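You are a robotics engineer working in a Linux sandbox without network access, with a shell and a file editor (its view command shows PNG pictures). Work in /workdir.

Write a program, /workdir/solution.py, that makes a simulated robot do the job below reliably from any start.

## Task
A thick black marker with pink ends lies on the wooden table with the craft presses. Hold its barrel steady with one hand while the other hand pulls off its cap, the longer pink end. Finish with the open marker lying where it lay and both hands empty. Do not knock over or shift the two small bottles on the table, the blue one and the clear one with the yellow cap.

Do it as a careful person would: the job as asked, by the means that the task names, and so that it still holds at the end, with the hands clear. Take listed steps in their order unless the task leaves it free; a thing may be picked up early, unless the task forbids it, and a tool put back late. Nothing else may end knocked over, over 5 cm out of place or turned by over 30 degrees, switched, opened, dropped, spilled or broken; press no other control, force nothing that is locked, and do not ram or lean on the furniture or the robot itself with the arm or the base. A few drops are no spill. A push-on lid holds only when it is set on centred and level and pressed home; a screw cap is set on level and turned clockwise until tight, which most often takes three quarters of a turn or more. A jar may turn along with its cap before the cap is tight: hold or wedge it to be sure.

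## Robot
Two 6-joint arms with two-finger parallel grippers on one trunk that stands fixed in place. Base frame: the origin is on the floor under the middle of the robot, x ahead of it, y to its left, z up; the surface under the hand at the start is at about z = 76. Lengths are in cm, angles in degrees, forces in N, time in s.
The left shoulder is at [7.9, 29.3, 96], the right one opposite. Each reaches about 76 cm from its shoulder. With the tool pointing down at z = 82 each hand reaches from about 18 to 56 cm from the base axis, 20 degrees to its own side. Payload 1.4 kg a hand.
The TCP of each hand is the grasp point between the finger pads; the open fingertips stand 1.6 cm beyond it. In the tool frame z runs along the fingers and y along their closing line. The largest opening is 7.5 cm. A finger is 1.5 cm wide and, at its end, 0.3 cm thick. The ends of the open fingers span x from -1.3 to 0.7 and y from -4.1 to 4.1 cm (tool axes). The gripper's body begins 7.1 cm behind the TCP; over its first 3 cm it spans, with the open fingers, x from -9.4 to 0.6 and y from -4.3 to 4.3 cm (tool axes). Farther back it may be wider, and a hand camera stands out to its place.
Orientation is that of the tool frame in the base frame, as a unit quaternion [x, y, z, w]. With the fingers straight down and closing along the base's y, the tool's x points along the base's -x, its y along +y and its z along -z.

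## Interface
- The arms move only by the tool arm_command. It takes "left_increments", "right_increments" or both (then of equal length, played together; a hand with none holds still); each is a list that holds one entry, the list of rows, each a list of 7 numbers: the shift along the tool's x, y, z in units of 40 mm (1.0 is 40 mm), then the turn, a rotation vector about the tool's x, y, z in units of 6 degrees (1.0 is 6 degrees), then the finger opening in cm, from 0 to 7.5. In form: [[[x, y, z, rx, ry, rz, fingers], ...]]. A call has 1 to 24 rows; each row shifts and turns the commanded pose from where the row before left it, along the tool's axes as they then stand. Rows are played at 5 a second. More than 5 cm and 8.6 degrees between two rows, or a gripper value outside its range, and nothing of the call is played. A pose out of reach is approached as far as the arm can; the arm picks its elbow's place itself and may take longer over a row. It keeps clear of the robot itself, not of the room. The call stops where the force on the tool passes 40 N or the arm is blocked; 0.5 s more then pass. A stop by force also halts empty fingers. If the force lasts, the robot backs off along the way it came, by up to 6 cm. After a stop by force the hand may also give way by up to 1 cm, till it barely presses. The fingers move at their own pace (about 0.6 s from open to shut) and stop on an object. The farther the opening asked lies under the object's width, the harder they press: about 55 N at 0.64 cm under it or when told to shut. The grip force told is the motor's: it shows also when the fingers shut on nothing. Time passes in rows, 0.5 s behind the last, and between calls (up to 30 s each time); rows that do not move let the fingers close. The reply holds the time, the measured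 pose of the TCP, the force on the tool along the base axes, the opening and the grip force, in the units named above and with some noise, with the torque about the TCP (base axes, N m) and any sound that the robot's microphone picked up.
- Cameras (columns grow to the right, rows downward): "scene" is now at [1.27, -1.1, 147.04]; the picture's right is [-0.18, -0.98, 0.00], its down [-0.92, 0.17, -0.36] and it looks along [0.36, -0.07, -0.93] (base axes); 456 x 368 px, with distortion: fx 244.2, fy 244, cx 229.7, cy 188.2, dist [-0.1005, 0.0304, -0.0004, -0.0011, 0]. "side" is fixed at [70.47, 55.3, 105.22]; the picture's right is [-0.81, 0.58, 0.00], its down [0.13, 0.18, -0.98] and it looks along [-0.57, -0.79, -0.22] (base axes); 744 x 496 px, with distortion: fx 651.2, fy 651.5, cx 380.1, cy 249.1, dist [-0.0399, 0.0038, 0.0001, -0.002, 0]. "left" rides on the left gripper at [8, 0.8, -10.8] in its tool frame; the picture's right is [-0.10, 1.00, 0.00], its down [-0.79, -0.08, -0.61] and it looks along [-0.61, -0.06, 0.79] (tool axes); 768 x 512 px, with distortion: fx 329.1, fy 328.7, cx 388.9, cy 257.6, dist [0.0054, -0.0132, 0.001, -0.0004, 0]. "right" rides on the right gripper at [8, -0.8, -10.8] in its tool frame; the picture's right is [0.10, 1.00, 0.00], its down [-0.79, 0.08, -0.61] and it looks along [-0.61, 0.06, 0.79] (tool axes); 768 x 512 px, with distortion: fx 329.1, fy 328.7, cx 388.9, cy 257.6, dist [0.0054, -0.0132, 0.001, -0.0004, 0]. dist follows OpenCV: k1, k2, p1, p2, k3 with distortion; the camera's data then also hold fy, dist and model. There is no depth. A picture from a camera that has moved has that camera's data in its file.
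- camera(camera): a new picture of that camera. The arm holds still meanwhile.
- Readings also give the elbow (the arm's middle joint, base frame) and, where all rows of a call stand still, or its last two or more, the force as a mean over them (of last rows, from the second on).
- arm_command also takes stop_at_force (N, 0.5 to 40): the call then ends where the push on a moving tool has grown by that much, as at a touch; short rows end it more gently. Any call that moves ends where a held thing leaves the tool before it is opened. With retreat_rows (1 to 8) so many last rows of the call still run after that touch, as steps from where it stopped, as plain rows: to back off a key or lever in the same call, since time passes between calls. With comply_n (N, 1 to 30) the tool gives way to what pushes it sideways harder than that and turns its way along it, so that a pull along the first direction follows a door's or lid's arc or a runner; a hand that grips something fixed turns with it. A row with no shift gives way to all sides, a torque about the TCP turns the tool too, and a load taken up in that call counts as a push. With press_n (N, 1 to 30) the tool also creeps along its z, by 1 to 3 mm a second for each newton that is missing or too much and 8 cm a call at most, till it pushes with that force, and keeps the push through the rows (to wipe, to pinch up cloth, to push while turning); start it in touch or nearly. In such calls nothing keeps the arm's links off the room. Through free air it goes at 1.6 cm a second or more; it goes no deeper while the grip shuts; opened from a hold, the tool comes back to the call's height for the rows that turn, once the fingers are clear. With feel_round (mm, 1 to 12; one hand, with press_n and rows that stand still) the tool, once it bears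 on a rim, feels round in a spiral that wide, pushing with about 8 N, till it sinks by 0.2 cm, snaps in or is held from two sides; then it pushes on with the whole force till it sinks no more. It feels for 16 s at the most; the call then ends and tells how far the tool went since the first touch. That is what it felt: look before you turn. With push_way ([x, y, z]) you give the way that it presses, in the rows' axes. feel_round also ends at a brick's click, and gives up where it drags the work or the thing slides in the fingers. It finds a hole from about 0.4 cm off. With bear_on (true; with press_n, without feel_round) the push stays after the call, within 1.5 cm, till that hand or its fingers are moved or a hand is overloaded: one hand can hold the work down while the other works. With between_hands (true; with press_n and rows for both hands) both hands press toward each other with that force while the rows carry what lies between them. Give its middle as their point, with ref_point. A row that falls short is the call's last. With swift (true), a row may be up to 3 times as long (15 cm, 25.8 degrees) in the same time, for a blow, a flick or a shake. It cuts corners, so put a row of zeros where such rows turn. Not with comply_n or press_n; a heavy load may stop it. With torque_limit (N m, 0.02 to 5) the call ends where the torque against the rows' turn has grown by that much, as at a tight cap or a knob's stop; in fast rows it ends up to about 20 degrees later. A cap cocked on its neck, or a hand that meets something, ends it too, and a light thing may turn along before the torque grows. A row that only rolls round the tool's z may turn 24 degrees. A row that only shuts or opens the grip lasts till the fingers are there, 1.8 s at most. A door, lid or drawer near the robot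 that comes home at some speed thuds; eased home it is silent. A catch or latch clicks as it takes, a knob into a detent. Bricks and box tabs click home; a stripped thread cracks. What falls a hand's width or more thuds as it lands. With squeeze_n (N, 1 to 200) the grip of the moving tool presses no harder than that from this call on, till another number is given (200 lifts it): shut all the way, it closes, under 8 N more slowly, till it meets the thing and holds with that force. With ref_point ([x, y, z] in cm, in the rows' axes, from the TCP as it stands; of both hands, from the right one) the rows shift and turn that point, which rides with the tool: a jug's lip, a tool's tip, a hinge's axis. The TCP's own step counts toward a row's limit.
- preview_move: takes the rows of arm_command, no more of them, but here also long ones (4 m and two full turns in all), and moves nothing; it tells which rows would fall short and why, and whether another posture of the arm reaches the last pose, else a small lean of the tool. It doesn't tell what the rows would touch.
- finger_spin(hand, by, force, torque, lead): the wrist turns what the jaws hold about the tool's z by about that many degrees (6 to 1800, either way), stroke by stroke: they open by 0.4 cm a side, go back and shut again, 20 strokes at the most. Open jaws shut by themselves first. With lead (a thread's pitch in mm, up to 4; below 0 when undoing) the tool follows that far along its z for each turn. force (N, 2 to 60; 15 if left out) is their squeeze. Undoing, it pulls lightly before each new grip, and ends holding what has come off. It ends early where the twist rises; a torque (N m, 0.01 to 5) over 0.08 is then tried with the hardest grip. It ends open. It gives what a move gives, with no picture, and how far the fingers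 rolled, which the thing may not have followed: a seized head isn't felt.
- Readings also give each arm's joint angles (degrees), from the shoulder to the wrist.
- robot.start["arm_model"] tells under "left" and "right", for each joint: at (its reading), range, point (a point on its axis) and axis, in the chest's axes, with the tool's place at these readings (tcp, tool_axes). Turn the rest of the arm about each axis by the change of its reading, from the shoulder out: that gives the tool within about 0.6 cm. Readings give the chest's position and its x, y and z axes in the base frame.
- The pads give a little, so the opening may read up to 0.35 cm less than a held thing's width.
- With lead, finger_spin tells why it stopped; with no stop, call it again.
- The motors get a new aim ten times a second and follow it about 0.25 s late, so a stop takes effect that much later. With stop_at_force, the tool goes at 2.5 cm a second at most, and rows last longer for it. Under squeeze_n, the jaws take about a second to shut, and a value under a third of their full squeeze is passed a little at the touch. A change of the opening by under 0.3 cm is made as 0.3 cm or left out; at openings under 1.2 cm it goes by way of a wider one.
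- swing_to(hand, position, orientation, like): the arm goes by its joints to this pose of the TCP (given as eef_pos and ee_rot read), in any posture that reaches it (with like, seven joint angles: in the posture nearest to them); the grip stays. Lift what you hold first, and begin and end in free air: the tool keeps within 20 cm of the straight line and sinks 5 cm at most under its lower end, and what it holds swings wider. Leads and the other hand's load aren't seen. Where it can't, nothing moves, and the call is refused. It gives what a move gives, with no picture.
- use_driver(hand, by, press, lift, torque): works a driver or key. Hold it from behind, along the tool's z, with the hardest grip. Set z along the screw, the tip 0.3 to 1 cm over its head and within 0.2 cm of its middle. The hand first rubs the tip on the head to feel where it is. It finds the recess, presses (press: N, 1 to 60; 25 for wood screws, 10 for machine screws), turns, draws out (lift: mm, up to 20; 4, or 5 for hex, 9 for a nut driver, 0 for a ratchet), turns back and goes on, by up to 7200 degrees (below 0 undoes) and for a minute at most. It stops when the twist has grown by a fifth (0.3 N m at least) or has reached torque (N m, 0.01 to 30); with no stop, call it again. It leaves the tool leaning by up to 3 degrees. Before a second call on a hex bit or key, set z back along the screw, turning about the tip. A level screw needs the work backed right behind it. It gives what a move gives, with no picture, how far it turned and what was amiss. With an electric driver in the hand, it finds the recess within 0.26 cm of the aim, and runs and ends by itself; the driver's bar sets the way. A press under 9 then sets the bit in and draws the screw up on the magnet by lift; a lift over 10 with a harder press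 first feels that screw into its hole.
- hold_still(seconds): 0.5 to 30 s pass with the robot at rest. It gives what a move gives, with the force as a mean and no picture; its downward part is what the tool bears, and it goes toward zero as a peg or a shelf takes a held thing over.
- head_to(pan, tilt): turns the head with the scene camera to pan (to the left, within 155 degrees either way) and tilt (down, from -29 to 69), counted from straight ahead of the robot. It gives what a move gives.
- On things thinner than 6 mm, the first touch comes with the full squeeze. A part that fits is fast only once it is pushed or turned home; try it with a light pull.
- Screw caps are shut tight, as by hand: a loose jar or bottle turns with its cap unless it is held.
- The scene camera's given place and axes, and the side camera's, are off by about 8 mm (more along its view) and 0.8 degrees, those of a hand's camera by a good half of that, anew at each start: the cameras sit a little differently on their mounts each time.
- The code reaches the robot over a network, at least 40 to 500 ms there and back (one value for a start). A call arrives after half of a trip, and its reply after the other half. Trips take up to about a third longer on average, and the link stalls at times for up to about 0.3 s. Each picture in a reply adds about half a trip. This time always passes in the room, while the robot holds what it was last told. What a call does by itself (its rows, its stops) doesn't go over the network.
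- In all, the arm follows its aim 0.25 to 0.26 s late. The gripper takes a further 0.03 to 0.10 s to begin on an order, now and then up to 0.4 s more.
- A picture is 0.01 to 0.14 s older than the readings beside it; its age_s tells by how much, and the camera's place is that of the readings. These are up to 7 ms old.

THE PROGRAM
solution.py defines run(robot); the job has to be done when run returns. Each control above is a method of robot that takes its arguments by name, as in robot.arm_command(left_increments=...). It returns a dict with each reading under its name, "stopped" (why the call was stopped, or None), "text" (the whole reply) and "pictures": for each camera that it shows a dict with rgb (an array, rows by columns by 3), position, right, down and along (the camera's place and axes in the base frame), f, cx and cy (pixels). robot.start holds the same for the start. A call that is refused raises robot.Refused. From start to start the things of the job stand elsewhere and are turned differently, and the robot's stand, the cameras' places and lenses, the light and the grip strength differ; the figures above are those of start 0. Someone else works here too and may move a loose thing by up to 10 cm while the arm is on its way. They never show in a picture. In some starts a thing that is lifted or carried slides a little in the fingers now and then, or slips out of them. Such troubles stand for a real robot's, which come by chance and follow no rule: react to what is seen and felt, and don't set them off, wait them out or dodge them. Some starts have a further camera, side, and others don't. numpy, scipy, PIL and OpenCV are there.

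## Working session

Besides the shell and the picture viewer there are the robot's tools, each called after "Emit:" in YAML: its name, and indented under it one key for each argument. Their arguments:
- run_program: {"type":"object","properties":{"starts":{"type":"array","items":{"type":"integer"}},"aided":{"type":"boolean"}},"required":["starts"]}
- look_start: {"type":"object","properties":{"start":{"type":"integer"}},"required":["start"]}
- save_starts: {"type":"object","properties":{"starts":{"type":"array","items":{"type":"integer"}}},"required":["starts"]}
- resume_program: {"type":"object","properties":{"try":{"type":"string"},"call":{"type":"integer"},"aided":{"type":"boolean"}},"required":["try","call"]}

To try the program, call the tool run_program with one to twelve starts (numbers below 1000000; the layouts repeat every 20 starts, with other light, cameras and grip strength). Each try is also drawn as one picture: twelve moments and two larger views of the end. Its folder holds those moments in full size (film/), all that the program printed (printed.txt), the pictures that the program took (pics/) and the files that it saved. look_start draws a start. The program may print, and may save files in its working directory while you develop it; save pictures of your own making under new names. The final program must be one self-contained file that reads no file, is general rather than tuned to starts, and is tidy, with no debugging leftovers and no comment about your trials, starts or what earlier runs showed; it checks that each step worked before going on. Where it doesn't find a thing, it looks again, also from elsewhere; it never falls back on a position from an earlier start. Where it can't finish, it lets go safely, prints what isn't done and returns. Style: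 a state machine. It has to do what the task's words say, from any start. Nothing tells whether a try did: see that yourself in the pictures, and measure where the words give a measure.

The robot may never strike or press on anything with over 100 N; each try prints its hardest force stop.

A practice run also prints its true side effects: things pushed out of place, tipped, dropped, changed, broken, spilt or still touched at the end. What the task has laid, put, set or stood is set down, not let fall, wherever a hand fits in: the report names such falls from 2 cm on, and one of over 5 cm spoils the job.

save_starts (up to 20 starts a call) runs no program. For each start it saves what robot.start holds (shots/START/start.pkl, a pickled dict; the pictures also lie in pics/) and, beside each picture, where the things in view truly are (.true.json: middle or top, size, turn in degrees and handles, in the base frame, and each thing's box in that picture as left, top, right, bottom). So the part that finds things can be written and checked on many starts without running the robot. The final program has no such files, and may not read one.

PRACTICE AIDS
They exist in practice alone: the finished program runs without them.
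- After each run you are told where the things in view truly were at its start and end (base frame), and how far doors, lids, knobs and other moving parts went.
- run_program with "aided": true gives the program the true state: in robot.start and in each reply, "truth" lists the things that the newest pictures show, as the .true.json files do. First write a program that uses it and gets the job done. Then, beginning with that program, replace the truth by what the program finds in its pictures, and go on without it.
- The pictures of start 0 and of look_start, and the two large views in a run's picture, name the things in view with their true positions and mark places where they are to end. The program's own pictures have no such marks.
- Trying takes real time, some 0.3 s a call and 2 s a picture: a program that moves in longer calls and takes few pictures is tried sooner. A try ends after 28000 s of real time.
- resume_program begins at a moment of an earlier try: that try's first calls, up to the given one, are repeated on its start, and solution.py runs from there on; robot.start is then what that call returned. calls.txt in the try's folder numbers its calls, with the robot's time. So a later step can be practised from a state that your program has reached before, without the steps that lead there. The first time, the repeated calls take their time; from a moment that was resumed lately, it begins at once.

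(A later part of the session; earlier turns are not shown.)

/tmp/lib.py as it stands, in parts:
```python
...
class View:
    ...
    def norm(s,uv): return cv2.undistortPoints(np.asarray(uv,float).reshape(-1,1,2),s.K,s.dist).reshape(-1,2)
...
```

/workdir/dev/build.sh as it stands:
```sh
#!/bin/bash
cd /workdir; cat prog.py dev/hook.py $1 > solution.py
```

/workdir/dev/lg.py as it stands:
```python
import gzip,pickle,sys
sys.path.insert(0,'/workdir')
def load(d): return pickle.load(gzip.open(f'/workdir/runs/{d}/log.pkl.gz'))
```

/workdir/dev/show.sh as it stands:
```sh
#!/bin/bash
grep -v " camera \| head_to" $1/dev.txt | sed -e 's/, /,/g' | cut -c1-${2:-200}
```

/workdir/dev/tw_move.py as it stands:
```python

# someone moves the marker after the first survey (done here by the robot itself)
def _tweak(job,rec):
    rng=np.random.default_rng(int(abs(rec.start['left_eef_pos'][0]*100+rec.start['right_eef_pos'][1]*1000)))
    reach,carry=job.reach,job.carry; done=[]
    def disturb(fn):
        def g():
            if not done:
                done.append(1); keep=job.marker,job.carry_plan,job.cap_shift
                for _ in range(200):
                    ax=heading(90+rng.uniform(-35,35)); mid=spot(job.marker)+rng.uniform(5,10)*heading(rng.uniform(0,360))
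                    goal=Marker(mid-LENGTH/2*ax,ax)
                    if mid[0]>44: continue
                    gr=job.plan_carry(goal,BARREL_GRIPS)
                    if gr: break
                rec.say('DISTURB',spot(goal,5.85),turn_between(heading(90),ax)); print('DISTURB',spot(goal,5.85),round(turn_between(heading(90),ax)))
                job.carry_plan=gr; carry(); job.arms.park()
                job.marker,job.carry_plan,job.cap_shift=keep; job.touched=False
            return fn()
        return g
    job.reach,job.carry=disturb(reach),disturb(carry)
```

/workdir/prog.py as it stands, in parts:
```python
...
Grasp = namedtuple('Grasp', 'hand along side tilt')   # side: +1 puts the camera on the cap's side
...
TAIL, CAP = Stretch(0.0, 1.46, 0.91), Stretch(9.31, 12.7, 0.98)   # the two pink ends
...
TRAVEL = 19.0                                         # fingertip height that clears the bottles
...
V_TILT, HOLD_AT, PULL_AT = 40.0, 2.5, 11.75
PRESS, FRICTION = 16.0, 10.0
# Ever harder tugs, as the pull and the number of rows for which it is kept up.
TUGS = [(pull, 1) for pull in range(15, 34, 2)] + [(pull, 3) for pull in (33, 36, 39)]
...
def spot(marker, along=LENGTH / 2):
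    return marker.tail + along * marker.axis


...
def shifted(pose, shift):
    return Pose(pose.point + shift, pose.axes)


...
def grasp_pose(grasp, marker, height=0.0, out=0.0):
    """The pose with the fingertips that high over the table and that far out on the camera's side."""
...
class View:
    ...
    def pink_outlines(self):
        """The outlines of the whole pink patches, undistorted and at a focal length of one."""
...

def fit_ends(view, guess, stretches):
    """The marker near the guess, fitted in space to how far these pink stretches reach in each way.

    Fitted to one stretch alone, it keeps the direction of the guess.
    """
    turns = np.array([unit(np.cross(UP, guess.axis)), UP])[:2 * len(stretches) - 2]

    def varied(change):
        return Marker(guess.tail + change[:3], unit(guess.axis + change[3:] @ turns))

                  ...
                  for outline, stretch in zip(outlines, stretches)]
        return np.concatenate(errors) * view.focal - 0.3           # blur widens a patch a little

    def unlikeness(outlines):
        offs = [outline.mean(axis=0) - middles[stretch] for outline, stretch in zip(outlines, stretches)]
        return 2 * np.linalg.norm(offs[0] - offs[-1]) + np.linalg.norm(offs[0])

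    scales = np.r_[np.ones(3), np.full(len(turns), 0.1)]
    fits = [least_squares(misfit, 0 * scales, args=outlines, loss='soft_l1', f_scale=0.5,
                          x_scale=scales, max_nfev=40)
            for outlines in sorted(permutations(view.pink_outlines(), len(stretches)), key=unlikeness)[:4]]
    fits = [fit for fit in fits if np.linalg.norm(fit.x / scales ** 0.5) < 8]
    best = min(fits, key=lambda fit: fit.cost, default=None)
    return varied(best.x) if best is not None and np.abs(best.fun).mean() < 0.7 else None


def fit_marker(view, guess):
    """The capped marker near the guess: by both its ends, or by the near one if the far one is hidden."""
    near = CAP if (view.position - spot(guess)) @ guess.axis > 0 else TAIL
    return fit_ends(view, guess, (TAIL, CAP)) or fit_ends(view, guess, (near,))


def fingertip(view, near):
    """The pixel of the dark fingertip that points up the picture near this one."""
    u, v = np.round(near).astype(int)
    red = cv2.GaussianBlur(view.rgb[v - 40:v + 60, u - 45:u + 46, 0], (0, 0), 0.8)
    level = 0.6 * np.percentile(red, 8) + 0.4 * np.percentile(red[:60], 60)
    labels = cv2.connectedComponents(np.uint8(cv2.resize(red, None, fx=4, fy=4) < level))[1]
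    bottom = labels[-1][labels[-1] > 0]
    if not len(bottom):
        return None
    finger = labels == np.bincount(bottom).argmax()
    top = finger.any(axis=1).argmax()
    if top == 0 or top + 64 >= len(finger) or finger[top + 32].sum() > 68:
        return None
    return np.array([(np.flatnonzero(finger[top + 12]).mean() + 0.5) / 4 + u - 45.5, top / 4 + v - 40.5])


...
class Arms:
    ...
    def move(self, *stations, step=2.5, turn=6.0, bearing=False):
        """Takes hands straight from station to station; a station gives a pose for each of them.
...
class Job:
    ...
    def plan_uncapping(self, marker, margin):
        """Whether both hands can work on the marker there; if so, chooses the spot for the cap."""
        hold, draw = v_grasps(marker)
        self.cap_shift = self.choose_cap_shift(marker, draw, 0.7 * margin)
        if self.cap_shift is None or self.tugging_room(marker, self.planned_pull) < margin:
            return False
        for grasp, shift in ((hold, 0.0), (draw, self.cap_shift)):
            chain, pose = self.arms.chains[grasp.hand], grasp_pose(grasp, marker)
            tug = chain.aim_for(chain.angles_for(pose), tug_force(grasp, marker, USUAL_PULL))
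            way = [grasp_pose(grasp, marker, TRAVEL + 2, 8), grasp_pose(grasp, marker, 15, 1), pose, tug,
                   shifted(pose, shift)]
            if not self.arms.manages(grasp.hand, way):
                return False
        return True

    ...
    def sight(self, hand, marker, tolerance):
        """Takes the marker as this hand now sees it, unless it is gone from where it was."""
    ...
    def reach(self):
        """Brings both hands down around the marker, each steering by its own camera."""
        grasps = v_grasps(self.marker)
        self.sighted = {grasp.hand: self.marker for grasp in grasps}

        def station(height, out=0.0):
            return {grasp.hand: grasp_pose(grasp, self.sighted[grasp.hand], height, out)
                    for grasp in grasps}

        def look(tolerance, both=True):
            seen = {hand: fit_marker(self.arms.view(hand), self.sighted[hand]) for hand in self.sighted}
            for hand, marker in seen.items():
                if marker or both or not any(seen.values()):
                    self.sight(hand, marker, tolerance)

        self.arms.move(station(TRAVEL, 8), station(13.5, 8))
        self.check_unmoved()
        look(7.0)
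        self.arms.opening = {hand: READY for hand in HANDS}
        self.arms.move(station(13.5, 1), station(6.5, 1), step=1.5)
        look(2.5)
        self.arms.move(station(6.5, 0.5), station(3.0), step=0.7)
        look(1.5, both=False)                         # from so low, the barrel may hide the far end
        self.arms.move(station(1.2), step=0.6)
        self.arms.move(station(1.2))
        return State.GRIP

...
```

```bash
cd /workdir; python - <<'E'
s=open('prog.py').read()
a=s.index('def fit_marker(view, guess):'); b=s.index('def fingertip(view, near):')
s=s[:a]+s[b:]
s=s.replace('def fit_ends(view, guess, stretches):','def fit_marker(view, guess, stretches):')
s=s.replace('''    fits = [least_squares(misfit, 0 * scales, args=outlines, loss='soft_l1', f_scale=0.5,
                          x_scale=scales, max_nfev=40)
            for outlines in sorted(permutations(view.pink_outlines(), len(stretches)), key=unlikeness)[:4]]
    fits = [fit for fit in fits if np.linalg.norm(fit.x / scales ** 0.5) < 8]
    best = min(fits, key=lambda fit: fit.cost, default=None)
    return varied(best.x) if best is not None and np.abs(best.fun).mean() < 0.7 else None
''','''    choices = sorted(permutations(view.pink_outlines(), len(stretches)), key=unlikeness)
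    fits = [least_squares(misfit, np.zeros(len(scales)), args=outlines, loss='soft_l1', f_scale=0.5,
                          x_scale=scales, max_nfev=40) for outlines in choices[:4]]
    pixel = np.linalg.norm(spot(guess) - view.position) / view.focal
    good = [fit for fit in fits if np.abs(fit.fun).mean() * pixel < 0.08 and np.abs(fit.x).max() < 8]
    return varied(min(good, key=lambda fit: fit.cost).x) if good else None
''')
s=s.replace('''        def look(tolerance, both=True):
            seen = {hand: fit_marker(self.arms.view(hand), self.sighted[hand]) for hand in self.sighted}
            for hand, marker in seen.items():
                if marker or both or not any(seen.values()):
                    self.sight(hand, marker, tolerance)

        self.arms.move(station(TRAVEL, 8), station(13.5, 8))
''','''        def look(tolerance, whole=True):
            for hand, near in zip(self.sighted, (TAIL, CAP)):
                seen = fit_marker(self.arms.view(hand), self.sighted[hand], (TAIL, CAP) if whole else (near,))
                self.sight(hand, seen, tolerance)

        out = LOOKOUTS[self.setbacks % len(LOOKOUTS)]
        self.arms.move(station(TRAVEL, out), station(13.5, out))
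''')
s=s.replace('''            for hand, near in zip(self.sighted, (TAIL, CAP)):
                seen = fit_marker(self.arms.view(hand), self.sighted[hand], (TAIL, CAP) if whole else (near,))
                self.sight(hand, seen, tolerance)
''','''            for (hand, guess), near in zip(list(self.sighted.items()), (TAIL, CAP)):
                seen = fit_marker(self.arms.view(hand), guess, (TAIL, CAP) if whole else (near,))
                self.sight(hand, seen, tolerance)
''')
s=s.replace('''            for (hand, guess), near in zip(list(self.sighted.items()), (TAIL, CAP)):
                seen = fit_marker(self.arms.view(hand), guess, (TAIL, CAP) if whole else (near,))
                self.sight(hand, seen, tolerance)
''','''            for grasp, near in zip(grasps, (TAIL, CAP)):
                view, guess = self.arms.view(grasp.hand), self.sighted[grasp.hand]
                seen = fit_marker(view, guess, (TAIL, CAP) if whole else (near,))
                self.sight(grasp.hand, seen, tolerance)
''')
s=s.replace("look(1.5, both=False)                         # from so low","look(1.5, whole=False)                        # from so low")
s=s.replace('''PRESS, FRICTION = 16.0, 10.0
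''','''LOOKOUTS = (12.0, 15.0, 9.0)                          # how far out the hands first look from, by turns
PRESS, FRICTION = 16.0, 10.0
''')
s=s.replace('''            way = [grasp_pose(grasp, marker, TRAVEL + 2, 8), grasp_pose(grasp, marker, 15, 1), pose, tug,
                   shifted(pose, shift)]
''','''            way = [grasp_pose(grasp, marker, TRAVEL + 2, LOOKOUTS[0]), grasp_pose(grasp, marker, 15, 1),
                   pose, tug, shifted(pose, shift)]
''')
open('prog.py','w').write(s)
E
sed -n 300,350p prog.py; grep -n -A32 "def reach(self)" prog.py; awk 'length>105' prog.py; cat dev/u12.py | head -30
```

```text
def rims(marker, start, end, radius):
    """Where the rims of a stretch of the marker, given in the camera's axes, are in the picture."""
    first = unit(np.cross(marker.axis, [0.9, 0.3, 0.2]))
    angles = np.linspace(0, 2 * np.pi, 64, endpoint=False)[:, None]
    ring = radius * (np.cos(angles) * first + np.sin(angles) * np.cross(marker.axis, first))
    points = np.vstack([spot(marker, start) + ring, spot(marker, end) + ring])
    return points[:, :2] / points[:, 2:]


def fit_marker(view, guess, stretches):
    """The marker near the guess, fitted in space to how far these pink stretches reach in each way.

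    Fitted to one stretch alone, it keeps the direction of the guess.
    """
    turns = np.array([unit(np.cross(UP, guess.axis)), UP])[:2 * len(stretches) - 2]

    def varied(change):
        return Marker(guess.tail + change[:3], unit(guess.axis + change[3:] @ turns))

    def seen(marker):
        return Marker((marker.tail - view.position) @ view.axes, marker.axis @ view.axes)

    middles = {stretch: rims(seen(guess), *stretch).mean(axis=0) for stretch in (TAIL, CAP)}
    ways = np.array([heading(degrees)[:2] for degrees in range(0, 360, 10)])
    onward = ways @ unit(middles[CAP] - middles[TAIL])
    camera_along = (view.position - guess.tail) @ guess.axis
    # The barrel hides the inner side of an end that lies beyond it.
    free = {TAIL: ways[(onward < -0.2) | (camera_along < TAIL.end)].T,
            CAP: ways[(onward > 0.2) | (camera_along > CAP.start)].T}

    def misfit(change, *outlines):
        marker = seen(varied(change))
        errors = [(outline @ free[stretch]).max(0) - (rims(marker, *stretch) @ free[stretch]).max(0)
                  for outline, stretch in zip(outlines, stretches)]
        return np.concatenate(errors) * view.focal - 0.3           # blur widens a patch a little

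    def unlikeness(outlines):
        offs = [outline.mean(axis=0) - middles[stretch] for outline, stretch in zip(outlines, stretches)]
        return 2 * np.linalg.norm(offs[0] - offs[-1]) + np.linalg.norm(offs[0])

    scales = np.r_[np.ones(3), np.full(len(turns), 0.1)]
    choices = sorted(permutations(view.pink_outlines(), len(stretches)), key=unlikeness)
    fits = [least_squares(misfit, np.zeros(len(scales)), args=outlines, loss='soft_l1', f_scale=0.5,
                          x_scale=scales, max_nfev=40) for outlines in choices[:4]]
    pixel = np.linalg.norm(spot(guess) - view.position) / view.focal
    good = [fit for fit in fits if np.abs(fit.fun).mean() * pixel < 0.08 and np.abs(fit.x).max() < 8]
    return varied(min(good, key=lambda fit: fit.cost).x) if good else None


790:    def reach(self):
791-        """Brings both hands down around the marker, each steering by its own camera."""
792-        grasps = v_grasps(self.marker)
793-        self.sighted = {grasp.hand: self.marker for grasp in grasps}
794-
795-        def station(height, out=0.0):
796-            return {grasp.hand: grasp_pose(grasp, self.sighted[grasp.hand], height, out)
797-                    for grasp in grasps}
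798-
799-        def look(tolerance, whole=True):
800-            for grasp, near in zip(grasps, (TAIL, CAP)):
801-                view, guess = self.arms.view(grasp.hand), self.sighted[grasp.hand]
802-                seen = fit_marker(view, guess, (TAIL, CAP) if whole else (near,))
803-                self.sight(grasp.hand, seen, tolerance)
804-
805-        out = LOOKOUTS[self.setbacks % len(LOOKOUTS)]
806-        self.arms.move(station(TRAVEL, out), station(13.5, out))
807-        self.check_unmoved()
808-        look(7.0)
809-        self.arms.opening = {hand: READY for hand in HANDS}
810-        self.arms.move(station(13.5, 1), station(6.5, 1), step=1.5)
811-        look(2.5)
812-        self.arms.move(station(6.5, 0.5), station(3.0), step=0.7)
813-        look(1.5, whole=False)                        # from so low, the barrel may hide the far end
814-        self.arms.move(station(1.2), step=0.6)
815-        self.arms.move(station(1.2))
816-        return State.GRIP
817-
818-    def grip(self):
819-        """Takes the barrel first, then the cap."""
820-        for grasp in v_grasps(self.marker):
821-            self.close_on(grasp)
822-        return State.PULL
import sys,time; sys.path.insert(0,'/workdir'); sys.path.insert(0,'/workdir/dev')
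from u9 import *
class R: 
    Refused=KeyError
for s in range(20):
    st,m,b=lay(s); r=R(); r.start=st; j=Job(r); j.marker=j.home=m; j.bottles=b; j.arms.manages=lambda h,p:True
    o=['%.1f'%j.tugging_room(m,p) for p in (29,39)]; ok=j.plan_uncapping(m,MARGIN); o+=[ok,j.cap_shift]
    for pp in (29,39):
        j.planned_pull=pp
        if not j.plan_uncapping(m,MARGIN+0.5):
            t=time.time(); p=j.plan_clearing(); o+=[pp,p and spot(p[1],5.85)[:2]-spot(m,5.85)[:2],p and j.cap_shift[:2],p and '%.1f'%j.tugging_room(p[1],39),'%.1fs'%(time.time()-t)]
    print(s,*o)
```

```bash
cd /workdir; dev/build.sh dev/tw_move.py; python -m pyflakes prog.py 2>&1 | head
```

```text
python3.13: No module named pyflakes
```

Emit:
run_program:
  starts: [70,66,72]
  aided: true

```text
start 70: the program ran to its end; ended at 203 s after 147 calls; force stops 0; side effects: wrap pot marker1 was pushed out of place; picture: runs/024_start70/film.png
truly, at the start (base frame, cm): art marker middle [38.0, 1.1, 77.0], turned 180.0 degrees; ink refill bottle middle [30.7, -25.2, 82.4], turned -131.0 degrees; sample bottle middle [44.0, 20.0, 80.1], turned 180.0 degrees; lid middle [30.7, -25.2, 88.3], turned -131.0 degrees; marker cap middle [38.0, 6.2, 77.0], turned 180.0 degrees; lid middle [44.0, 20.0, 83.8], turned 180.0 degrees; gift tag middle [57.0, 21.0, 76.0], turned -94.0 degrees; mushroom postcard middle [60.0, 7.5, 76.0], turned -180.0 degrees; cat postcard middle [60.0, -5.0, 76.0], turned 179.0 degrees; carded strawberry bag middle [60.0, -19.5, 76.2], turned -91.0 degrees; stamp card middle [57.0, 33.0, 76.0], turned -89.0 degrees; carded bear bag middle [60.0, -32.0, 76.2], turned -92.0 degrees; gift tag middle [68.0, 21.0, 76.0], turned -85.0 degrees
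truly, at the end (base frame, cm): art marker middle [28.3, -2.8, 76.9], turned -148.0 degrees; ink refill bottle middle [30.7, -25.2, 82.4], turned -131.0 degrees; sample bottle middle [44.0, 20.0, 80.1], turned 180.0 degrees; lid middle [30.7, -25.2, 88.3], turned -131.0 degrees; red ink pad middle [56.0, 48.0, 76.7], turned -90.0 degrees; heart badge middle [55.5, -46.5, 76.3], turned 161.0 degrees; mushroom badge middle [55.5, -55.0, 76.3], turned 151.0 degrees; cloud sticker pack middle [36.0, 76.6, 76.9], turned -90.0 degrees; finished work tray middle [40.0, -77.0, 77.7], turned -90.0 degrees; lid middle [44.0, 20.0, 83.8], turned 180.0 degrees; stamp card middle [57.0, 33.0, 76.0], turned -89.0 degrees; restock tray middle [36.0, 82.0, 77.0], turned -90.0 degrees; pencil middle [63.0, 59.0, 76.3], turned 178.0 degrees; fish badge middle [64.0, -46.5, 76.3], turned 155.0 degrees; cat badge middle [64.0, -55.0, 76.3], turned -166.0 degrees; pencil middle [63.0, 62.6, 76.3], turned -178.0 degrees
DISTURB [28.97 -1.49 76.95] 32
REACH: the marker has been moved
REACH: the marker is no longer where it was
REACH: the right hand does not see the marker
Done: the cap is off and the open marker lies where it lay.

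start 66: the program ran to its end; ended at 167 s after 122 calls; force stops 0; side effects: none; picture: runs/024_start66/film.png
truly, at the start (base frame, cm): art marker middle [33.0, 1.1, 77.0], turned 180.0 degrees; ink refill bottle middle [39.9, -16.3, 82.4], turned -174.0 degrees; sample bottle middle [39.0, 20.0, 80.1], turned 180.0 degrees; lid middle [39.9, -16.3, 88.3], turned -174.0 degrees; lid middle [39.0, 20.0, 83.8], turned 180.0 degrees; marker cap middle [33.0, 6.2, 77.0], turned 180.0 degrees; gift tag middle [52.0, 21.0, 76.0], turned -94.0 degrees; cat postcard middle [55.0, -5.0, 76.0], turned 179.0 degrees; carded strawberry bag middle [55.0, -19.5, 76.2], turned -91.0 degrees; mushroom postcard middle [55.0, 7.5, 76.0], turned -180.0 degrees; stamp card middle [52.0, 33.0, 76.0], turned -89.0 degrees; carded bear bag middle [55.0, -32.0, 76.2], turned -92.0 degrees; gift tag middle [63.0, 21.0, 76.0], turned -85.0 degrees; stamp card middle [63.0, 33.0, 76.0], turned -93.0 degrees; red ink pad middle [51.0, 48.0, 76.7], turned -90.0 degrees
truly, at the end (base frame, cm): art marker middle [36.9, -1.7, 76.9], turned -166.0 degrees; ink refill bottle middle [39.9, -16.3, 82.4], turned -174.0 degrees; sample bottle middle [39.0, 20.0, 80.1], turned 180.0 degrees; heart badge middle [50.5, -46.5, 76.3], turned 161.0 degrees; mushroom badge middle [50.5, -55.0, 76.3], turned 151.0 degrees; red ink pad middle [51.0, 48.0, 76.7], turned -90.0 degrees; lid middle [39.0, 20.0, 83.8], turned 180.0 degrees; cloud sticker pack middle [31.0, 76.6, 76.9], turned -90.0 degrees; finished work tray middle [35.0, -77.0, 77.7], turned -90.0 degrees; stamp card middle [52.0, 33.0, 76.0], turned -89.0 degrees; fish badge middle [59.0, -46.5, 76.3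], turned 155.0 degrees; cat badge middle [59.0, -55.0, 76.3], turned -166.0 degrees; pencil middle [58.0, 59.0, 76.3], turned 178.0 degrees; thank you stamp middle [62.0, 48.0, 79.7], turned -90.0 degrees; pencil middle [58.0, 62.6, 76.3], turned -178.0 degrees; carded bear bag middle [55.0, -32.0, 76.2], turned -92.0 degrees
DISTURB [38.07 -2.22 76.95] 16
REACH: the marker has been moved
Done: the cap is off and the open marker lies where it lay.

start 72: the program ran to its end; ended at 172 s after 137 calls; force stops 0; side effects: none; picture: runs/024_start72/film.png
truly, at the start (base frame, cm): art marker middle [33.0, 6.1, 77.0], turned 180.0 degrees; ink refill bottle middle [36.7, -19.1, 82.4], turned 137.0 degrees; sample bottle middle [39.0, 25.0, 80.1], turned 180.0 degrees; lid middle [39.0, 25.0, 83.8], turned 180.0 degrees; lid middle [36.7, -19.1, 88.3], turned 137.0 degrees; marker cap middle [33.0, 11.2, 77.0], turned 180.0 degrees; gift tag middle [52.0, 26.0, 76.0], turned -94.0 degrees; mushroom postcard middle [55.0, 12.5, 76.0], turned -180.0 degrees; stamp card middle [52.0, 38.0, 76.0], turned -89.0 degrees; cat postcard middle [55.0, 0.0, 76.0], turned 179.0 degrees; carded strawberry bag middle [55.0, -14.5, 76.2], turned -91.0 degrees; gift tag middle [63.0, 26.0, 76.0], turned -85.0 degrees; stamp card middle [63.0, 38.0, 76.0], turned -93.0 degrees; carded bear bag middle [55.0, -27.0, 76.2], turned -92.0 degrees; red ink pad middle [51.0, 53.0, 76.7], turned -90.0 degrees
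truly, at the end (base frame, cm): art marker middle [27.0, 12.3, 76.9], turned -173.0 degrees; ink refill bottle middle [36.7, -19.1, 82.4], turned 137.0 degrees; sample bottle middle [39.0, 25.0, 80.1], turned 180.0 degrees; mushroom badge middle [50.5, -50.0, 76.3], turned 151.0 degrees; red ink pad middle [51.0, 53.0, 76.7], turned -90.0 degrees; lid middle [39.0, 25.0, 83.8], turned 180.0 degrees; heart badge middle [50.5, -41.5, 76.3], turned 161.0 degrees; finished work tray middle [35.0, -72.0, 77.7], turned -90.0 degrees; stamp card middle [52.0, 38.0, 76.0], turned -89.0 degrees; lid middle [36.7, -19.1, 88.3], turned 137.0 degrees; cat badge middle [59.0, -50.0, 76.3], turned -166.0 degrees; fish badge middle [59.0, -41.5, 76.3], turned 155.0 degrees; thank you stamp middle [62.0, 53.0, 79.7], turned -90.0 degrees; pencil middle [58.0, 64.0, 76.3], turned 178.0 degrees; plain kraft notebook middle [57.0, -67.0, 76.6], turned -88.0 degrees; marker cap middle [31.5, 18.5, 77.0], turned 180.0 degrees
DISTURB [27.92 14.95 76.95] 6
CARRY: the marker has been moved
Done: the cap is off and the open marker lies where it lay.
```

```bash
cd /workdir; dev/show.sh runs/024_start70 190 | grep -v preview | sed -n '/^REACH/,$p' | grep -v "^ *[0-9]* t.*n[0-9] r\?.*zzz" | cut -c1-190 | awk '/^REACH/{p=1} /^(CARRY|GRIP|SURVEY)/{p=0; print} p||/marker \[/' | head -70
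```

```text
REACH
  32 t43.7 n20 L[37.57,20.61,91.41] F[2.8,-0.3,2.7] g7.49 R[38.19,-13.17,91.38] F[-2.0,-0.8,0.9] g7.46  art [28.5,-2.7,77.0]/-148/90 cap[25.7,1.7,77.0]/-148/90
  head 10.24 32.3
  !! Setback('the marker has been moved')
RECOVER
SURVEY
  marker [28.31 -1.23 76.95] yaw 32.1 out -0.04 {'blue': array([ 30. ,-22.8]),'yellow': array([43.4,21. ])} off home 0.00 0.0
CARRY
SURVEY
  marker [28.84  5.1  76.95] yaw 0.8 out -0.03 {'blue': array([ 30. ,-22.8]),'yellow': array([43.4,21. ])} off home 6.43 31.4
REACH
  65 t89.6 n20 L[28.25,26.07,91.23] F[0.3,1.0,1.3] g7.49 R[29.33,-13.89,91.13] F[3.1,-0.6,2.7] g7.49  art [29.0,3.7,77.0]/-179/90 cap[28.9,8.8,77.0]/-179/90
  head 0.04 0.0
  sight right (array([28.03, 2.42,75.43]),'yaw 0.9 pitch -3.0','d 2.81 0.1')
  sight left (array([28.07, 1.41,77.03]),'yaw 0.5 pitch -1.9','d 3.77 0.3')
  69 t94.6 n17 L[28.2,8.25,84.32] F[1.4,1.0,2.3] g4.19 R[27.75,-1.28,83.3] F[0.3,-0.1,2.8] g4.19  art [29.0,3.7,77.0]/-179/90 cap[28.9,8.8,77.0]/-179/90
  sight right (array([29.16, 2.1 ,76.  ]),'yaw 0.2 pitch -4.1','d 1.18 0.7')
  sight left (array([28.51, 4.57,76.6 ]),'yaw -0.5 pitch 2.1','d 3.19 1.0')
  !! Setback('the marker is no longer where it was')
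RECOVER
SURVEY
  marker [28.85  5.11 76.95] yaw 0.8 out -0.05 {'blue': array([ 30. ,-22.8]),'yellow': array([43.4,21. ])} off home 6.44 31.3
REACH
  78 t107.6 n20 L[29.25,20.22,91.13] F[1.7,1.0,2.8] g7.49 R[29.71,-7.53,91.47] F[3.4,1.4,2.3] g7.49  art [29.0,3.7,77.0]/-179/90 cap[28.9,8.8,77.0]/-179/90
  head 0.04 0.1
  sight right None
  !! Setback('the right hand does not see the marker')
RECOVER
SURVEY
  marker [28.85  5.1  76.95] yaw 0.8 out -0.03 {'blue': array([ 30. ,-22.8]),'yellow': array([43.4,21. ])} off home 6.43 31.3
REACH
  87 t119.6 n20 L[29.02,23.33,91.38] F[0.6,1.1,2.1] g7.49 R[29.87,-11.09,91.33] F[0.2,-0.5,2.8] g7.49  art [29.0,3.7,77.0]/-179/90 cap[28.9,8.8,77.0]/-179/90
  head 0.03 0.1
  sight right (array([28.21, 2.31,75.48]),'yaw 0.8 pitch -3.1','d 2.87 0.0')
  sight left (array([27.97, 2.54,77.14]),'yaw 0.3 pitch -0.9','d 2.71 0.5')
  91 t124.3 n15 L[27.83,9.25,84.46] F[-0.3,0.6,2.8] g4.19 R[27.93,-1.57,83.24] F[0.8,1.6,1.6] g4.19  art [29.0,3.7,77.0]/-179/90 cap[28.9,8.8,77.0]/-179/90
  sight right (array([29.22, 2.03,76.01]),'yaw 0.2 pitch -4.2','d 1.05 0.6')
  sight left (array([28.6, 4.6,76.6]),'yaw -0.4 pitch 2.1','d 2.15 0.6')
  94 t127.4 n9 L[28.65,10.1,80.47] F[0.2,0.7,2.0] g4.19 R[29.11,-1.01,79.9] F[1.1,-0.6,3.0] g4.19  art [29.0,3.7,77.0]/-179/90 cap[28.9,8.8,77.0]/-179/90
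  sight right (array([29.19, 2.42,76.01]),'yaw 0.2 pitch -4.2','d 0.40 0.0')
  sight left (array([28.81, 4.58,76.57]),'yaw -0.4 pitch 2.1','d 0.21 0.0')
  97 t129.3 n4 L[28.72,10.2,78.56] F[-1.9,-0.6,1.5] g4.19 R[29.29,-0.94,78.06] F[3.0,1.0,1.1] g4.19  art [29.0,3.7,77.0]/-179/90 cap[28.9,8.8,77.0]/-179/90
  98 t130.1 n1 L[28.83,10.31,78.53] F[-1.9,-0.4,1.0] g4.19 R[29.24,-0.96,78.02] F[0.4,-0.7,1.4] g4.19  art [29.0,3.7,77.0]/-179/90 cap[28.9,8.8,77.0]/-179/90
GRIP
SURVEY
  marker [29.11  5.52 76.95] yaw 0.0 None {'blue': array([ 30. ,-22.8]),'yellow': array([43.4,21. ])} off home 6.88 32.1
CARRY
SURVEY
  marker [28.21 -1.3  76.95] yaw 31.0 None {'blue': array([ 30. ,-22.8]),'yellow': array([43.4,21. ])} off home 0.10 1.1
```

```bash
cd /workdir; python - <<'E'
s=open('prog.py').read()
s=s.replace('''LOOKOUTS = (12.0, 15.0, 9.0)                          # how far out the hands first look from, by turns
''','''LOOK_TILTS = (25.0, 15.0)                             # of the hands' first look, taken by turns
''')
s=s.replace('''            way = [grasp_pose(grasp, marker, TRAVEL + 2, LOOKOUTS[0]), grasp_pose(grasp, marker, 15, 1),
                   pose, tug, shifted(pose, shift)]
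''','''            way = [grasp_pose(grasp._replace(tilt=LOOK_TILTS[0]), marker, TRAVEL + 2, 7),
                   grasp_pose(grasp, marker, 15, 1), pose, tug, shifted(pose, shift)]
''')
s=s.replace('''        def station(height, out=0.0):
            return {grasp.hand: grasp_pose(grasp, self.sighted[grasp.hand], height, out)
                    for grasp in grasps}
''','''        def station(height, out=0.0, tilt=V_TILT):
            return {grasp.hand: grasp_pose(grasp._replace(tilt=tilt), self.sighted[grasp.hand], height, out)
                    for grasp in grasps}
''')
s=s.replace('''            return {grasp.hand: grasp_pose(grasp._replace(tilt=tilt), self.sighted[grasp.hand], height, out)
                    for grasp in grasps}
''','''            return {hand: grasp_pose(Grasp(hand, along, side, tilt), self.sighted[hand], height, out)
                    for hand, along, side, _ in grasps}
''')
s=s.replace('''        out = LOOKOUTS[self.setbacks % len(LOOKOUTS)]
        self.arms.move(station(TRAVEL, out), station(13.5, out))
''','''        tilt = LOOK_TILTS[self.setbacks % len(LOOK_TILTS)]
        self.arms.move(station(TRAVEL, 7, tilt), station(13.5, 7, tilt))
''')
s=s.replace("look(2.5)","look(3.0)")
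open('prog.py','w').write(s)
E
awk 'length>105' prog.py; dev/build.sh dev/tw_move.py
cat > dev/steps.py <<'E'
# steps between the looks of REACH
import sys,glob,re,numpy as np
np.set_printoptions(precision=2,suppress=True,linewidth=200)
S={}
for d in sorted(sum([glob.glob('/workdir/runs/'+p) for p in sys.argv[1:]],[])):
    st=None
    try: f=open(d+'/dev.txt')
    except OSError: continue
    for l in f:
        w=l.split()
        if l[0]!=' ': st=w[0]; K={'left':0,'right':0}
        elif w[0]=='sight' and st=='REACH':
            m=re.search(r"'d (\S+) (\S+)'",l)
            if m: S.setdefault((K[w[1]],w[1]),[]).append([float(m[1]),float(m[2])])
            else: print(d,'None',K[w[1]],w[1])
            K[w[1]]+=1
for k in sorted(S): a=np.array(S[k]); print(k,len(a),np.percentile(a[:,0],[50,90,100]),np.percentile(a[:,1],[50,90,100]))
E
python dev/steps.py '021*' '022*'
```

```text
/workdir/runs/021_start100 None 2 left
(0, 'left') 17 [1.38 1.82 2.31] [1.   1.72 3.1 ]
(0, 'right') 17 [0.84 2.02 2.5 ] [0.6 1.  1.5]
(1, 'left') 17 [0.4  0.7  0.87] [0.2 0.3 0.5]
(1, 'right') 17 [0.53 0.78 0.83] [0.1  0.32 0.5 ]
(2, 'left') 16 [0.15 0.21 0.25] [0.1 0.2 0.3]
(2, 'right') 17 [0.16 0.24 0.31] [0.  0.1 0.1]
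```

Emit:
run_program:
  starts: [70,60,66]
  aided: true

```text
start 70: the program ran to its end; ended at 176 s after 128 calls; force stops 0; side effects: wrap pot marker1 was pushed out of place; picture: runs/025_start70/film.png
truly, at the start (base frame, cm): art marker middle [38.0, 1.1, 77.0], turned 180.0 degrees; ink refill bottle middle [30.7, -25.2, 82.4], turned -131.0 degrees; sample bottle middle [44.0, 20.0, 80.1], turned 180.0 degrees; lid middle [30.7, -25.2, 88.3], turned -131.0 degrees; marker cap middle [38.0, 6.2, 77.0], turned 180.0 degrees; lid middle [44.0, 20.0, 83.8], turned 180.0 degrees; gift tag middle [57.0, 21.0, 76.0], turned -94.0 degrees; mushroom postcard middle [60.0, 7.5, 76.0], turned -180.0 degrees; cat postcard middle [60.0, -5.0, 76.0], turned 179.0 degrees; carded strawberry bag middle [60.0, -19.5, 76.2], turned -91.0 degrees; stamp card middle [57.0, 33.0, 76.0], turned -89.0 degrees; carded bear bag middle [60.0, -32.0, 76.2], turned -92.0 degrees; gift tag middle [68.0, 21.0, 76.0], turned -85.0 degrees
truly, at the end (base frame, cm): art marker middle [28.1, -2.6, 76.9], turned -147.0 degrees; ink refill bottle middle [30.7, -25.2, 82.4], turned -131.0 degrees; sample bottle middle [44.0, 20.0, 80.1], turned 180.0 degrees; lid middle [30.7, -25.2, 88.3], turned -131.0 degrees; heart badge middle [55.5, -46.5, 76.3], turned 161.0 degrees; mushroom badge middle [55.5, -55.0, 76.3], turned 151.0 degrees; red ink pad middle [56.0, 48.0, 76.7], turned -90.0 degrees; cloud sticker pack middle [36.0, 76.6, 76.9], turned -90.0 degrees; finished work tray middle [40.0, -77.0, 77.7], turned -90.0 degrees; lid middle [44.0, 20.0, 83.8], turned 180.0 degrees; stamp card middle [57.0, 33.0, 76.0], turned -89.0 degrees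; restock tray middle [36.0, 82.0, 77.0], turned -90.0 degrees; fish badge middle [64.0, -46.5, 76.3], turned 155.0 degrees; cat badge middle [64.0, -55.0, 76.3], turned -166.0 degrees; pencil middle [63.0, 59.0, 76.3], turned 178.0 degrees; pencil middle [63.0, 62.6, 76.3], turned -178.0 degrees
DISTURB [28.97 -1.47 76.95] 32
REACH: the marker has been moved
Done: the cap is off and the open marker lies where it lay.

start 60: the program ran to its end; ended at 201 s after 128 calls; force stops 0; side effects: wrap pot marker1 was pushed out of place; picture: runs/025_start60/film.png
truly, at the start (base frame, cm): art marker middle [33.0, 1.1, 77.0], turned 180.0 degrees; ink refill bottle middle [31.5, -39.9, 82.4], turned 53.0 degrees; sample bottle middle [39.0, 20.0, 80.1], turned 180.0 degrees; lid middle [39.0, 20.0, 83.8], turned 180.0 degrees; lid middle [31.5, -39.9, 88.3], turned 53.0 degrees; marker cap middle [33.0, 6.2, 77.0], turned 180.0 degrees; carded strawberry bag middle [55.0, -19.5, 76.2], turned -91.0 degrees; cat postcard middle [55.0, -5.0, 76.0], turned 179.0 degrees; carded bear bag middle [55.0, -32.0, 76.2], turned -92.0 degrees; mushroom postcard middle [55.0, 7.5, 76.0], turned -180.0 degrees; heart badge middle [50.5, -46.5, 76.3], turned 161.0 degrees; gift tag middle [52.0, 21.0, 76.0], turned -94.0 degrees; fish badge middle [59.0, -46.5, 76.3], turned 155.0 degrees; stamp card middle [52.0, 33.0, 76.0], turned -89.0 degrees
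truly, at the end (base frame, cm): art marker middle [24.4, -1.7, 76.9], turned 157.0 degrees; ink refill bottle middle [31.5, -39.9, 82.4], turned 53.0 degrees; sample bottle middle [39.0, 20.0, 80.1], turned 180.0 degrees; lid middle [31.5, -39.9, 88.3], turned 53.0 degrees; red ink pad middle [51.0, 48.0, 76.7], turned -90.0 degrees; heart badge middle [50.5, -46.5, 76.3], turned 161.0 degrees; mushroom badge middle [50.5, -55.0, 76.3], turned 151.0 degrees; lid middle [39.0, 20.0, 83.8], turned 180.0 degrees; stamp card middle [52.0, 33.0, 76.0], turned -89.0 degrees; finished work tray middle [35.0, -77.0, 77.7], turned -90.0 degrees; cloud sticker pack middle [31.0, 76.6, 76.9], turned -90.0 degrees; pencil middle [58.0, 59.0, 76.3], turned 178.0 degrees; fish badge middle [59.0, -46.5, 76.3], turned 155.0 degrees; cat badge middle [59.0, -55.0, 76.3], turned -166.0 degrees; thank you stamp middle [62.0, 48.0, 79.7], turned -90.0 degrees; pencil middle [58.0, 62.6, 76.3], turned -178.0 degrees
DISTURB [25.55 -2.18 76.95] -23
REACH: the marker has been moved
Done: the cap is off and the open marker lies where it lay.

start 66: the program ran to its end; ended at 167 s after 122 calls; force stops 0; side effects: none; picture: runs/025_start66/film.png
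truly, at the start (base frame, cm): art marker middle [33.0, 1.1, 77.0], turned 180.0 degrees; ink refill bottle middle [39.9, -16.3, 82.4], turned -174.0 degrees; sample bottle middle [39.0, 20.0, 80.1], turned 180.0 degrees; lid middle [39.9, -16.3, 88.3], turned -174.0 degrees; lid middle [39.0, 20.0, 83.8], turned 180.0 degrees; marker cap middle [33.0, 6.2, 77.0], turned 180.0 degrees; gift tag middle [52.0, 21.0, 76.0], turned -94.0 degrees; cat postcard middle [55.0, -5.0, 76.0], turned 179.0 degrees; carded strawberry bag middle [55.0, -19.5, 76.2], turned -91.0 degrees; mushroom postcard middle [55.0, 7.5, 76.0], turned -180.0 degrees; stamp card middle [52.0, 33.0, 76.0], turned -89.0 degrees; carded bear bag middle [55.0, -32.0, 76.2], turned -92.0 degrees; gift tag middle [63.0, 21.0, 76.0], turned -85.0 degrees; stamp card middle [63.0, 33.0, 76.0], turned -93.0 degrees; red ink pad middle [51.0, 48.0, 76.7], turned -90.0 degrees
truly, at the end (base frame, cm): art marker middle [36.2, -2.0, 76.9], turned -163.0 degrees; ink refill bottle middle [39.9, -16.3, 82.4], turned -174.0 degrees; sample bottle middle [39.0, 20.0, 80.1], turned 180.0 degrees; heart badge middle [50.5, -46.5, 76.3], turned 161.0 degrees; red ink pad middle [51.0, 48.0, 76.7], turned -90.0 degrees; mushroom badge middle [50.5, -55.0, 76.3], turned 151.0 degrees; lid middle [39.0, 20.0, 83.8], turned 180.0 degrees; cloud sticker pack middle [31.0, 76.6, 76.9], turned -90.0 degrees; stamp card middle [52.0, 33.0, 76.0], turned -89.0 degrees; finished work tray middle [35.0, -77.0, 77.7], turned -90.0 degrees; fish badge middle [59.0, -46.5, 76.3], turned 155.0 degrees; cat badge middle [59.0, -55.0, 76.3], turned -166.0 degrees; pencil middle [58.0, 59.0, 76.3], turned 178.0 degrees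; thank you stamp middle [62.0, 48.0, 79.7], turned -90.0 degrees; pencil middle [58.0, 62.6, 76.3], turned -178.0 degrees; lid middle [39.9, -16.3, 88.3], turned -174.0 degrees
DISTURB [38.07 -2.2  76.95] 16
REACH: the marker has been moved
Done: the cap is off and the open marker lies where it lay.
```

```bash
cd /workdir; python dev/steps.py '025*'; python dev/u14.py '025*'; dev/build.sh; diff <(head -n $(wc -l < prog.py) solution.py) prog.py && echo same; sed -n 1,75p prog.py | head -60
```

```text
(0, 'left') 3 [1.43 1.53 1.56] [1.   1.56 1.7 ]
(0, 'right') 3 [1.42 2.82 3.17] [0.2 1.4 1.7]
(1, 'left') 3 [0.58 1.03 1.14] [0.3 0.7 0.8]
(1, 'right') 3 [0.41 0.5  0.52] [0.5  0.82 0.9 ]
(2, 'left') 3 [0.15 0.21 0.22] [0. 0. 0.]
(2, 'right') 3 [0.13 0.28 0.32] [0. 0. 0.]
0 R 3 near row [ 91.4  95.7 135.  143.1 144. ] far row [212.1 235.9 241.3] col [391.2 393.1 394.6]
0 L 3 near row [152.8 153.9 163.9 168.5 169. ] far row [247.6 253.  257.8] col [374.9 385.5 387. ]
1 R 3 near row [50.2 51.7 64.7 71.4 72.2] far row [187.3 188.1 189.4] col [379.2 385.1 390.2]
1 L 3 near row [69.4 70.2 77.1 85.3 86.3] far row [190.7 195.8 196.5] col [386.  389.8 402.2]
2 R 3 near row [108.9 109.3 112.7 117.3 117.8] far row [220.2 221.4 226.3] col [387.1 391.5 398.1]
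2 L 3 near row [130.  130.3 133.3 136.6 136.9] far row [225.7 228.8 231.5] col [391.1 391.7 393.6]
same
"""Pull the cap off a marker that lies on the table, one hand on its barrel and one on its cap.

The hands grip the lying marker in a V, with their cameras outward. One holds the barrel down on
the table while the other tugs at the cap. Where the bottles leave no room for that, one hand takes
the marker to a free spot first and brings it back afterwards.

Lengths are in cm, angles in degrees and forces in N, all in the robot's base frame.
"""
import re
from collections import namedtuple
from enum import Enum, auto
from itertools import permutations, product

import cv2
import numpy as np
from scipy import ndimage
from scipy.optimize import least_squares
from scipy.spatial.transform import Rotation

Pose = namedtuple('Pose', 'point axes')               # the TCP, and the tool's axes as columns
Marker = namedtuple('Marker', 'tail axis')            # the short pink end, and the way to the cap
Stretch = namedtuple('Stretch', 'start end radius')   # a round part of the marker
Sighting = namedtuple('Sighting', 'marker cap_out')   # how far out the cap sits; None once it is off
Grasp = namedtuple('Grasp', 'hand along side tilt')   # side: +1 puts the camera on the cap's side
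Bottle = namedtuple('Bottle', 'radius shoulder top')  # heights over the table

HANDS = ('left', 'right')
UP = np.array([0.0, 0.0, 1.0])
TABLE = 76.0

# The marker, measured from its tail.
TAIL, CAP = Stretch(0.0, 1.46, 0.91), Stretch(9.31, 12.7, 0.98)   # the two pink ends
CAP_MIDDLE, LENGTH = (CAP.start + CAP.end) / 2, CAP.end
NIB_CLEAR = 3.8                                       # drawn this far, the cap is past the nib
AXIS_HEIGHT = 0.95

BOTTLES = {'yellow': Bottle(2.0, 6.8, 8.6), 'blue': Bottle(2.8, 11.0, 13.1)}
LID_RADIUS, LID_HEIGHT = 1.4, 1.6

# The hand as boxes in its tool frame: x from, x to, half width, z from, z to.
HAND_BOXES = ((-3.0, 0.7, 3.0, -1.0, 1.6), (-6.0, 0.7, 4.2, -3.7, -1.0),
              (-9.4, 0.7, 4.75, -7.1, -3.7), (-9.4, 0.6, 4.3, -10.1, -7.1),
              (-8.0, -0.5, 3.7, -18.0, -10.1), (-0.5, 8.0, 1.5, -15.0, -12.0),
              (7.4, 10.4, 2.25, -13.4, -10.4))
HAND_POINTS = np.array([point for x0, x1, half, z0, z1 in HAND_BOXES for point in product(
    np.linspace(x0, x1, 6), np.linspace(-half, half, 6), np.linspace(z0, z1, 5))])
JOINTS = [0, 1, 3, 4, 5, 6]                           # the readings that are real joints
STIFFNESS = np.array([80, 80, 80, 10, 10, 10])        # N m per radian

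WIDE, READY, SHUT = 7.5, 4.2, 0.0                     # finger openings
HELD = (1.35, 2.4)                                    # openings read with the marker in the grip
TRAVEL = 19.0                                         # fingertip height that clears the bottles
PARKS = {hand: Pose(np.array([32.0, y, TABLE + TRAVEL + 1.6]), np.diag([-1.0, 1.0, -1.0]))
         for hand, y in zip(HANDS, (50.0, -50.0))}
MARGIN = 1.1                                          # least room between a hand and a bottle

# The two hands stand in a V. The barrel is pressed down, so that the table bears a part of the pull.
V_TILT, HOLD_AT, PULL_AT = 40.0, 2.5, 11.75
LOOK_TILTS = (25.0, 15.0)                             # of the hands' first look, taken by turns
PRESS, FRICTION = 16.0, 10.0
```

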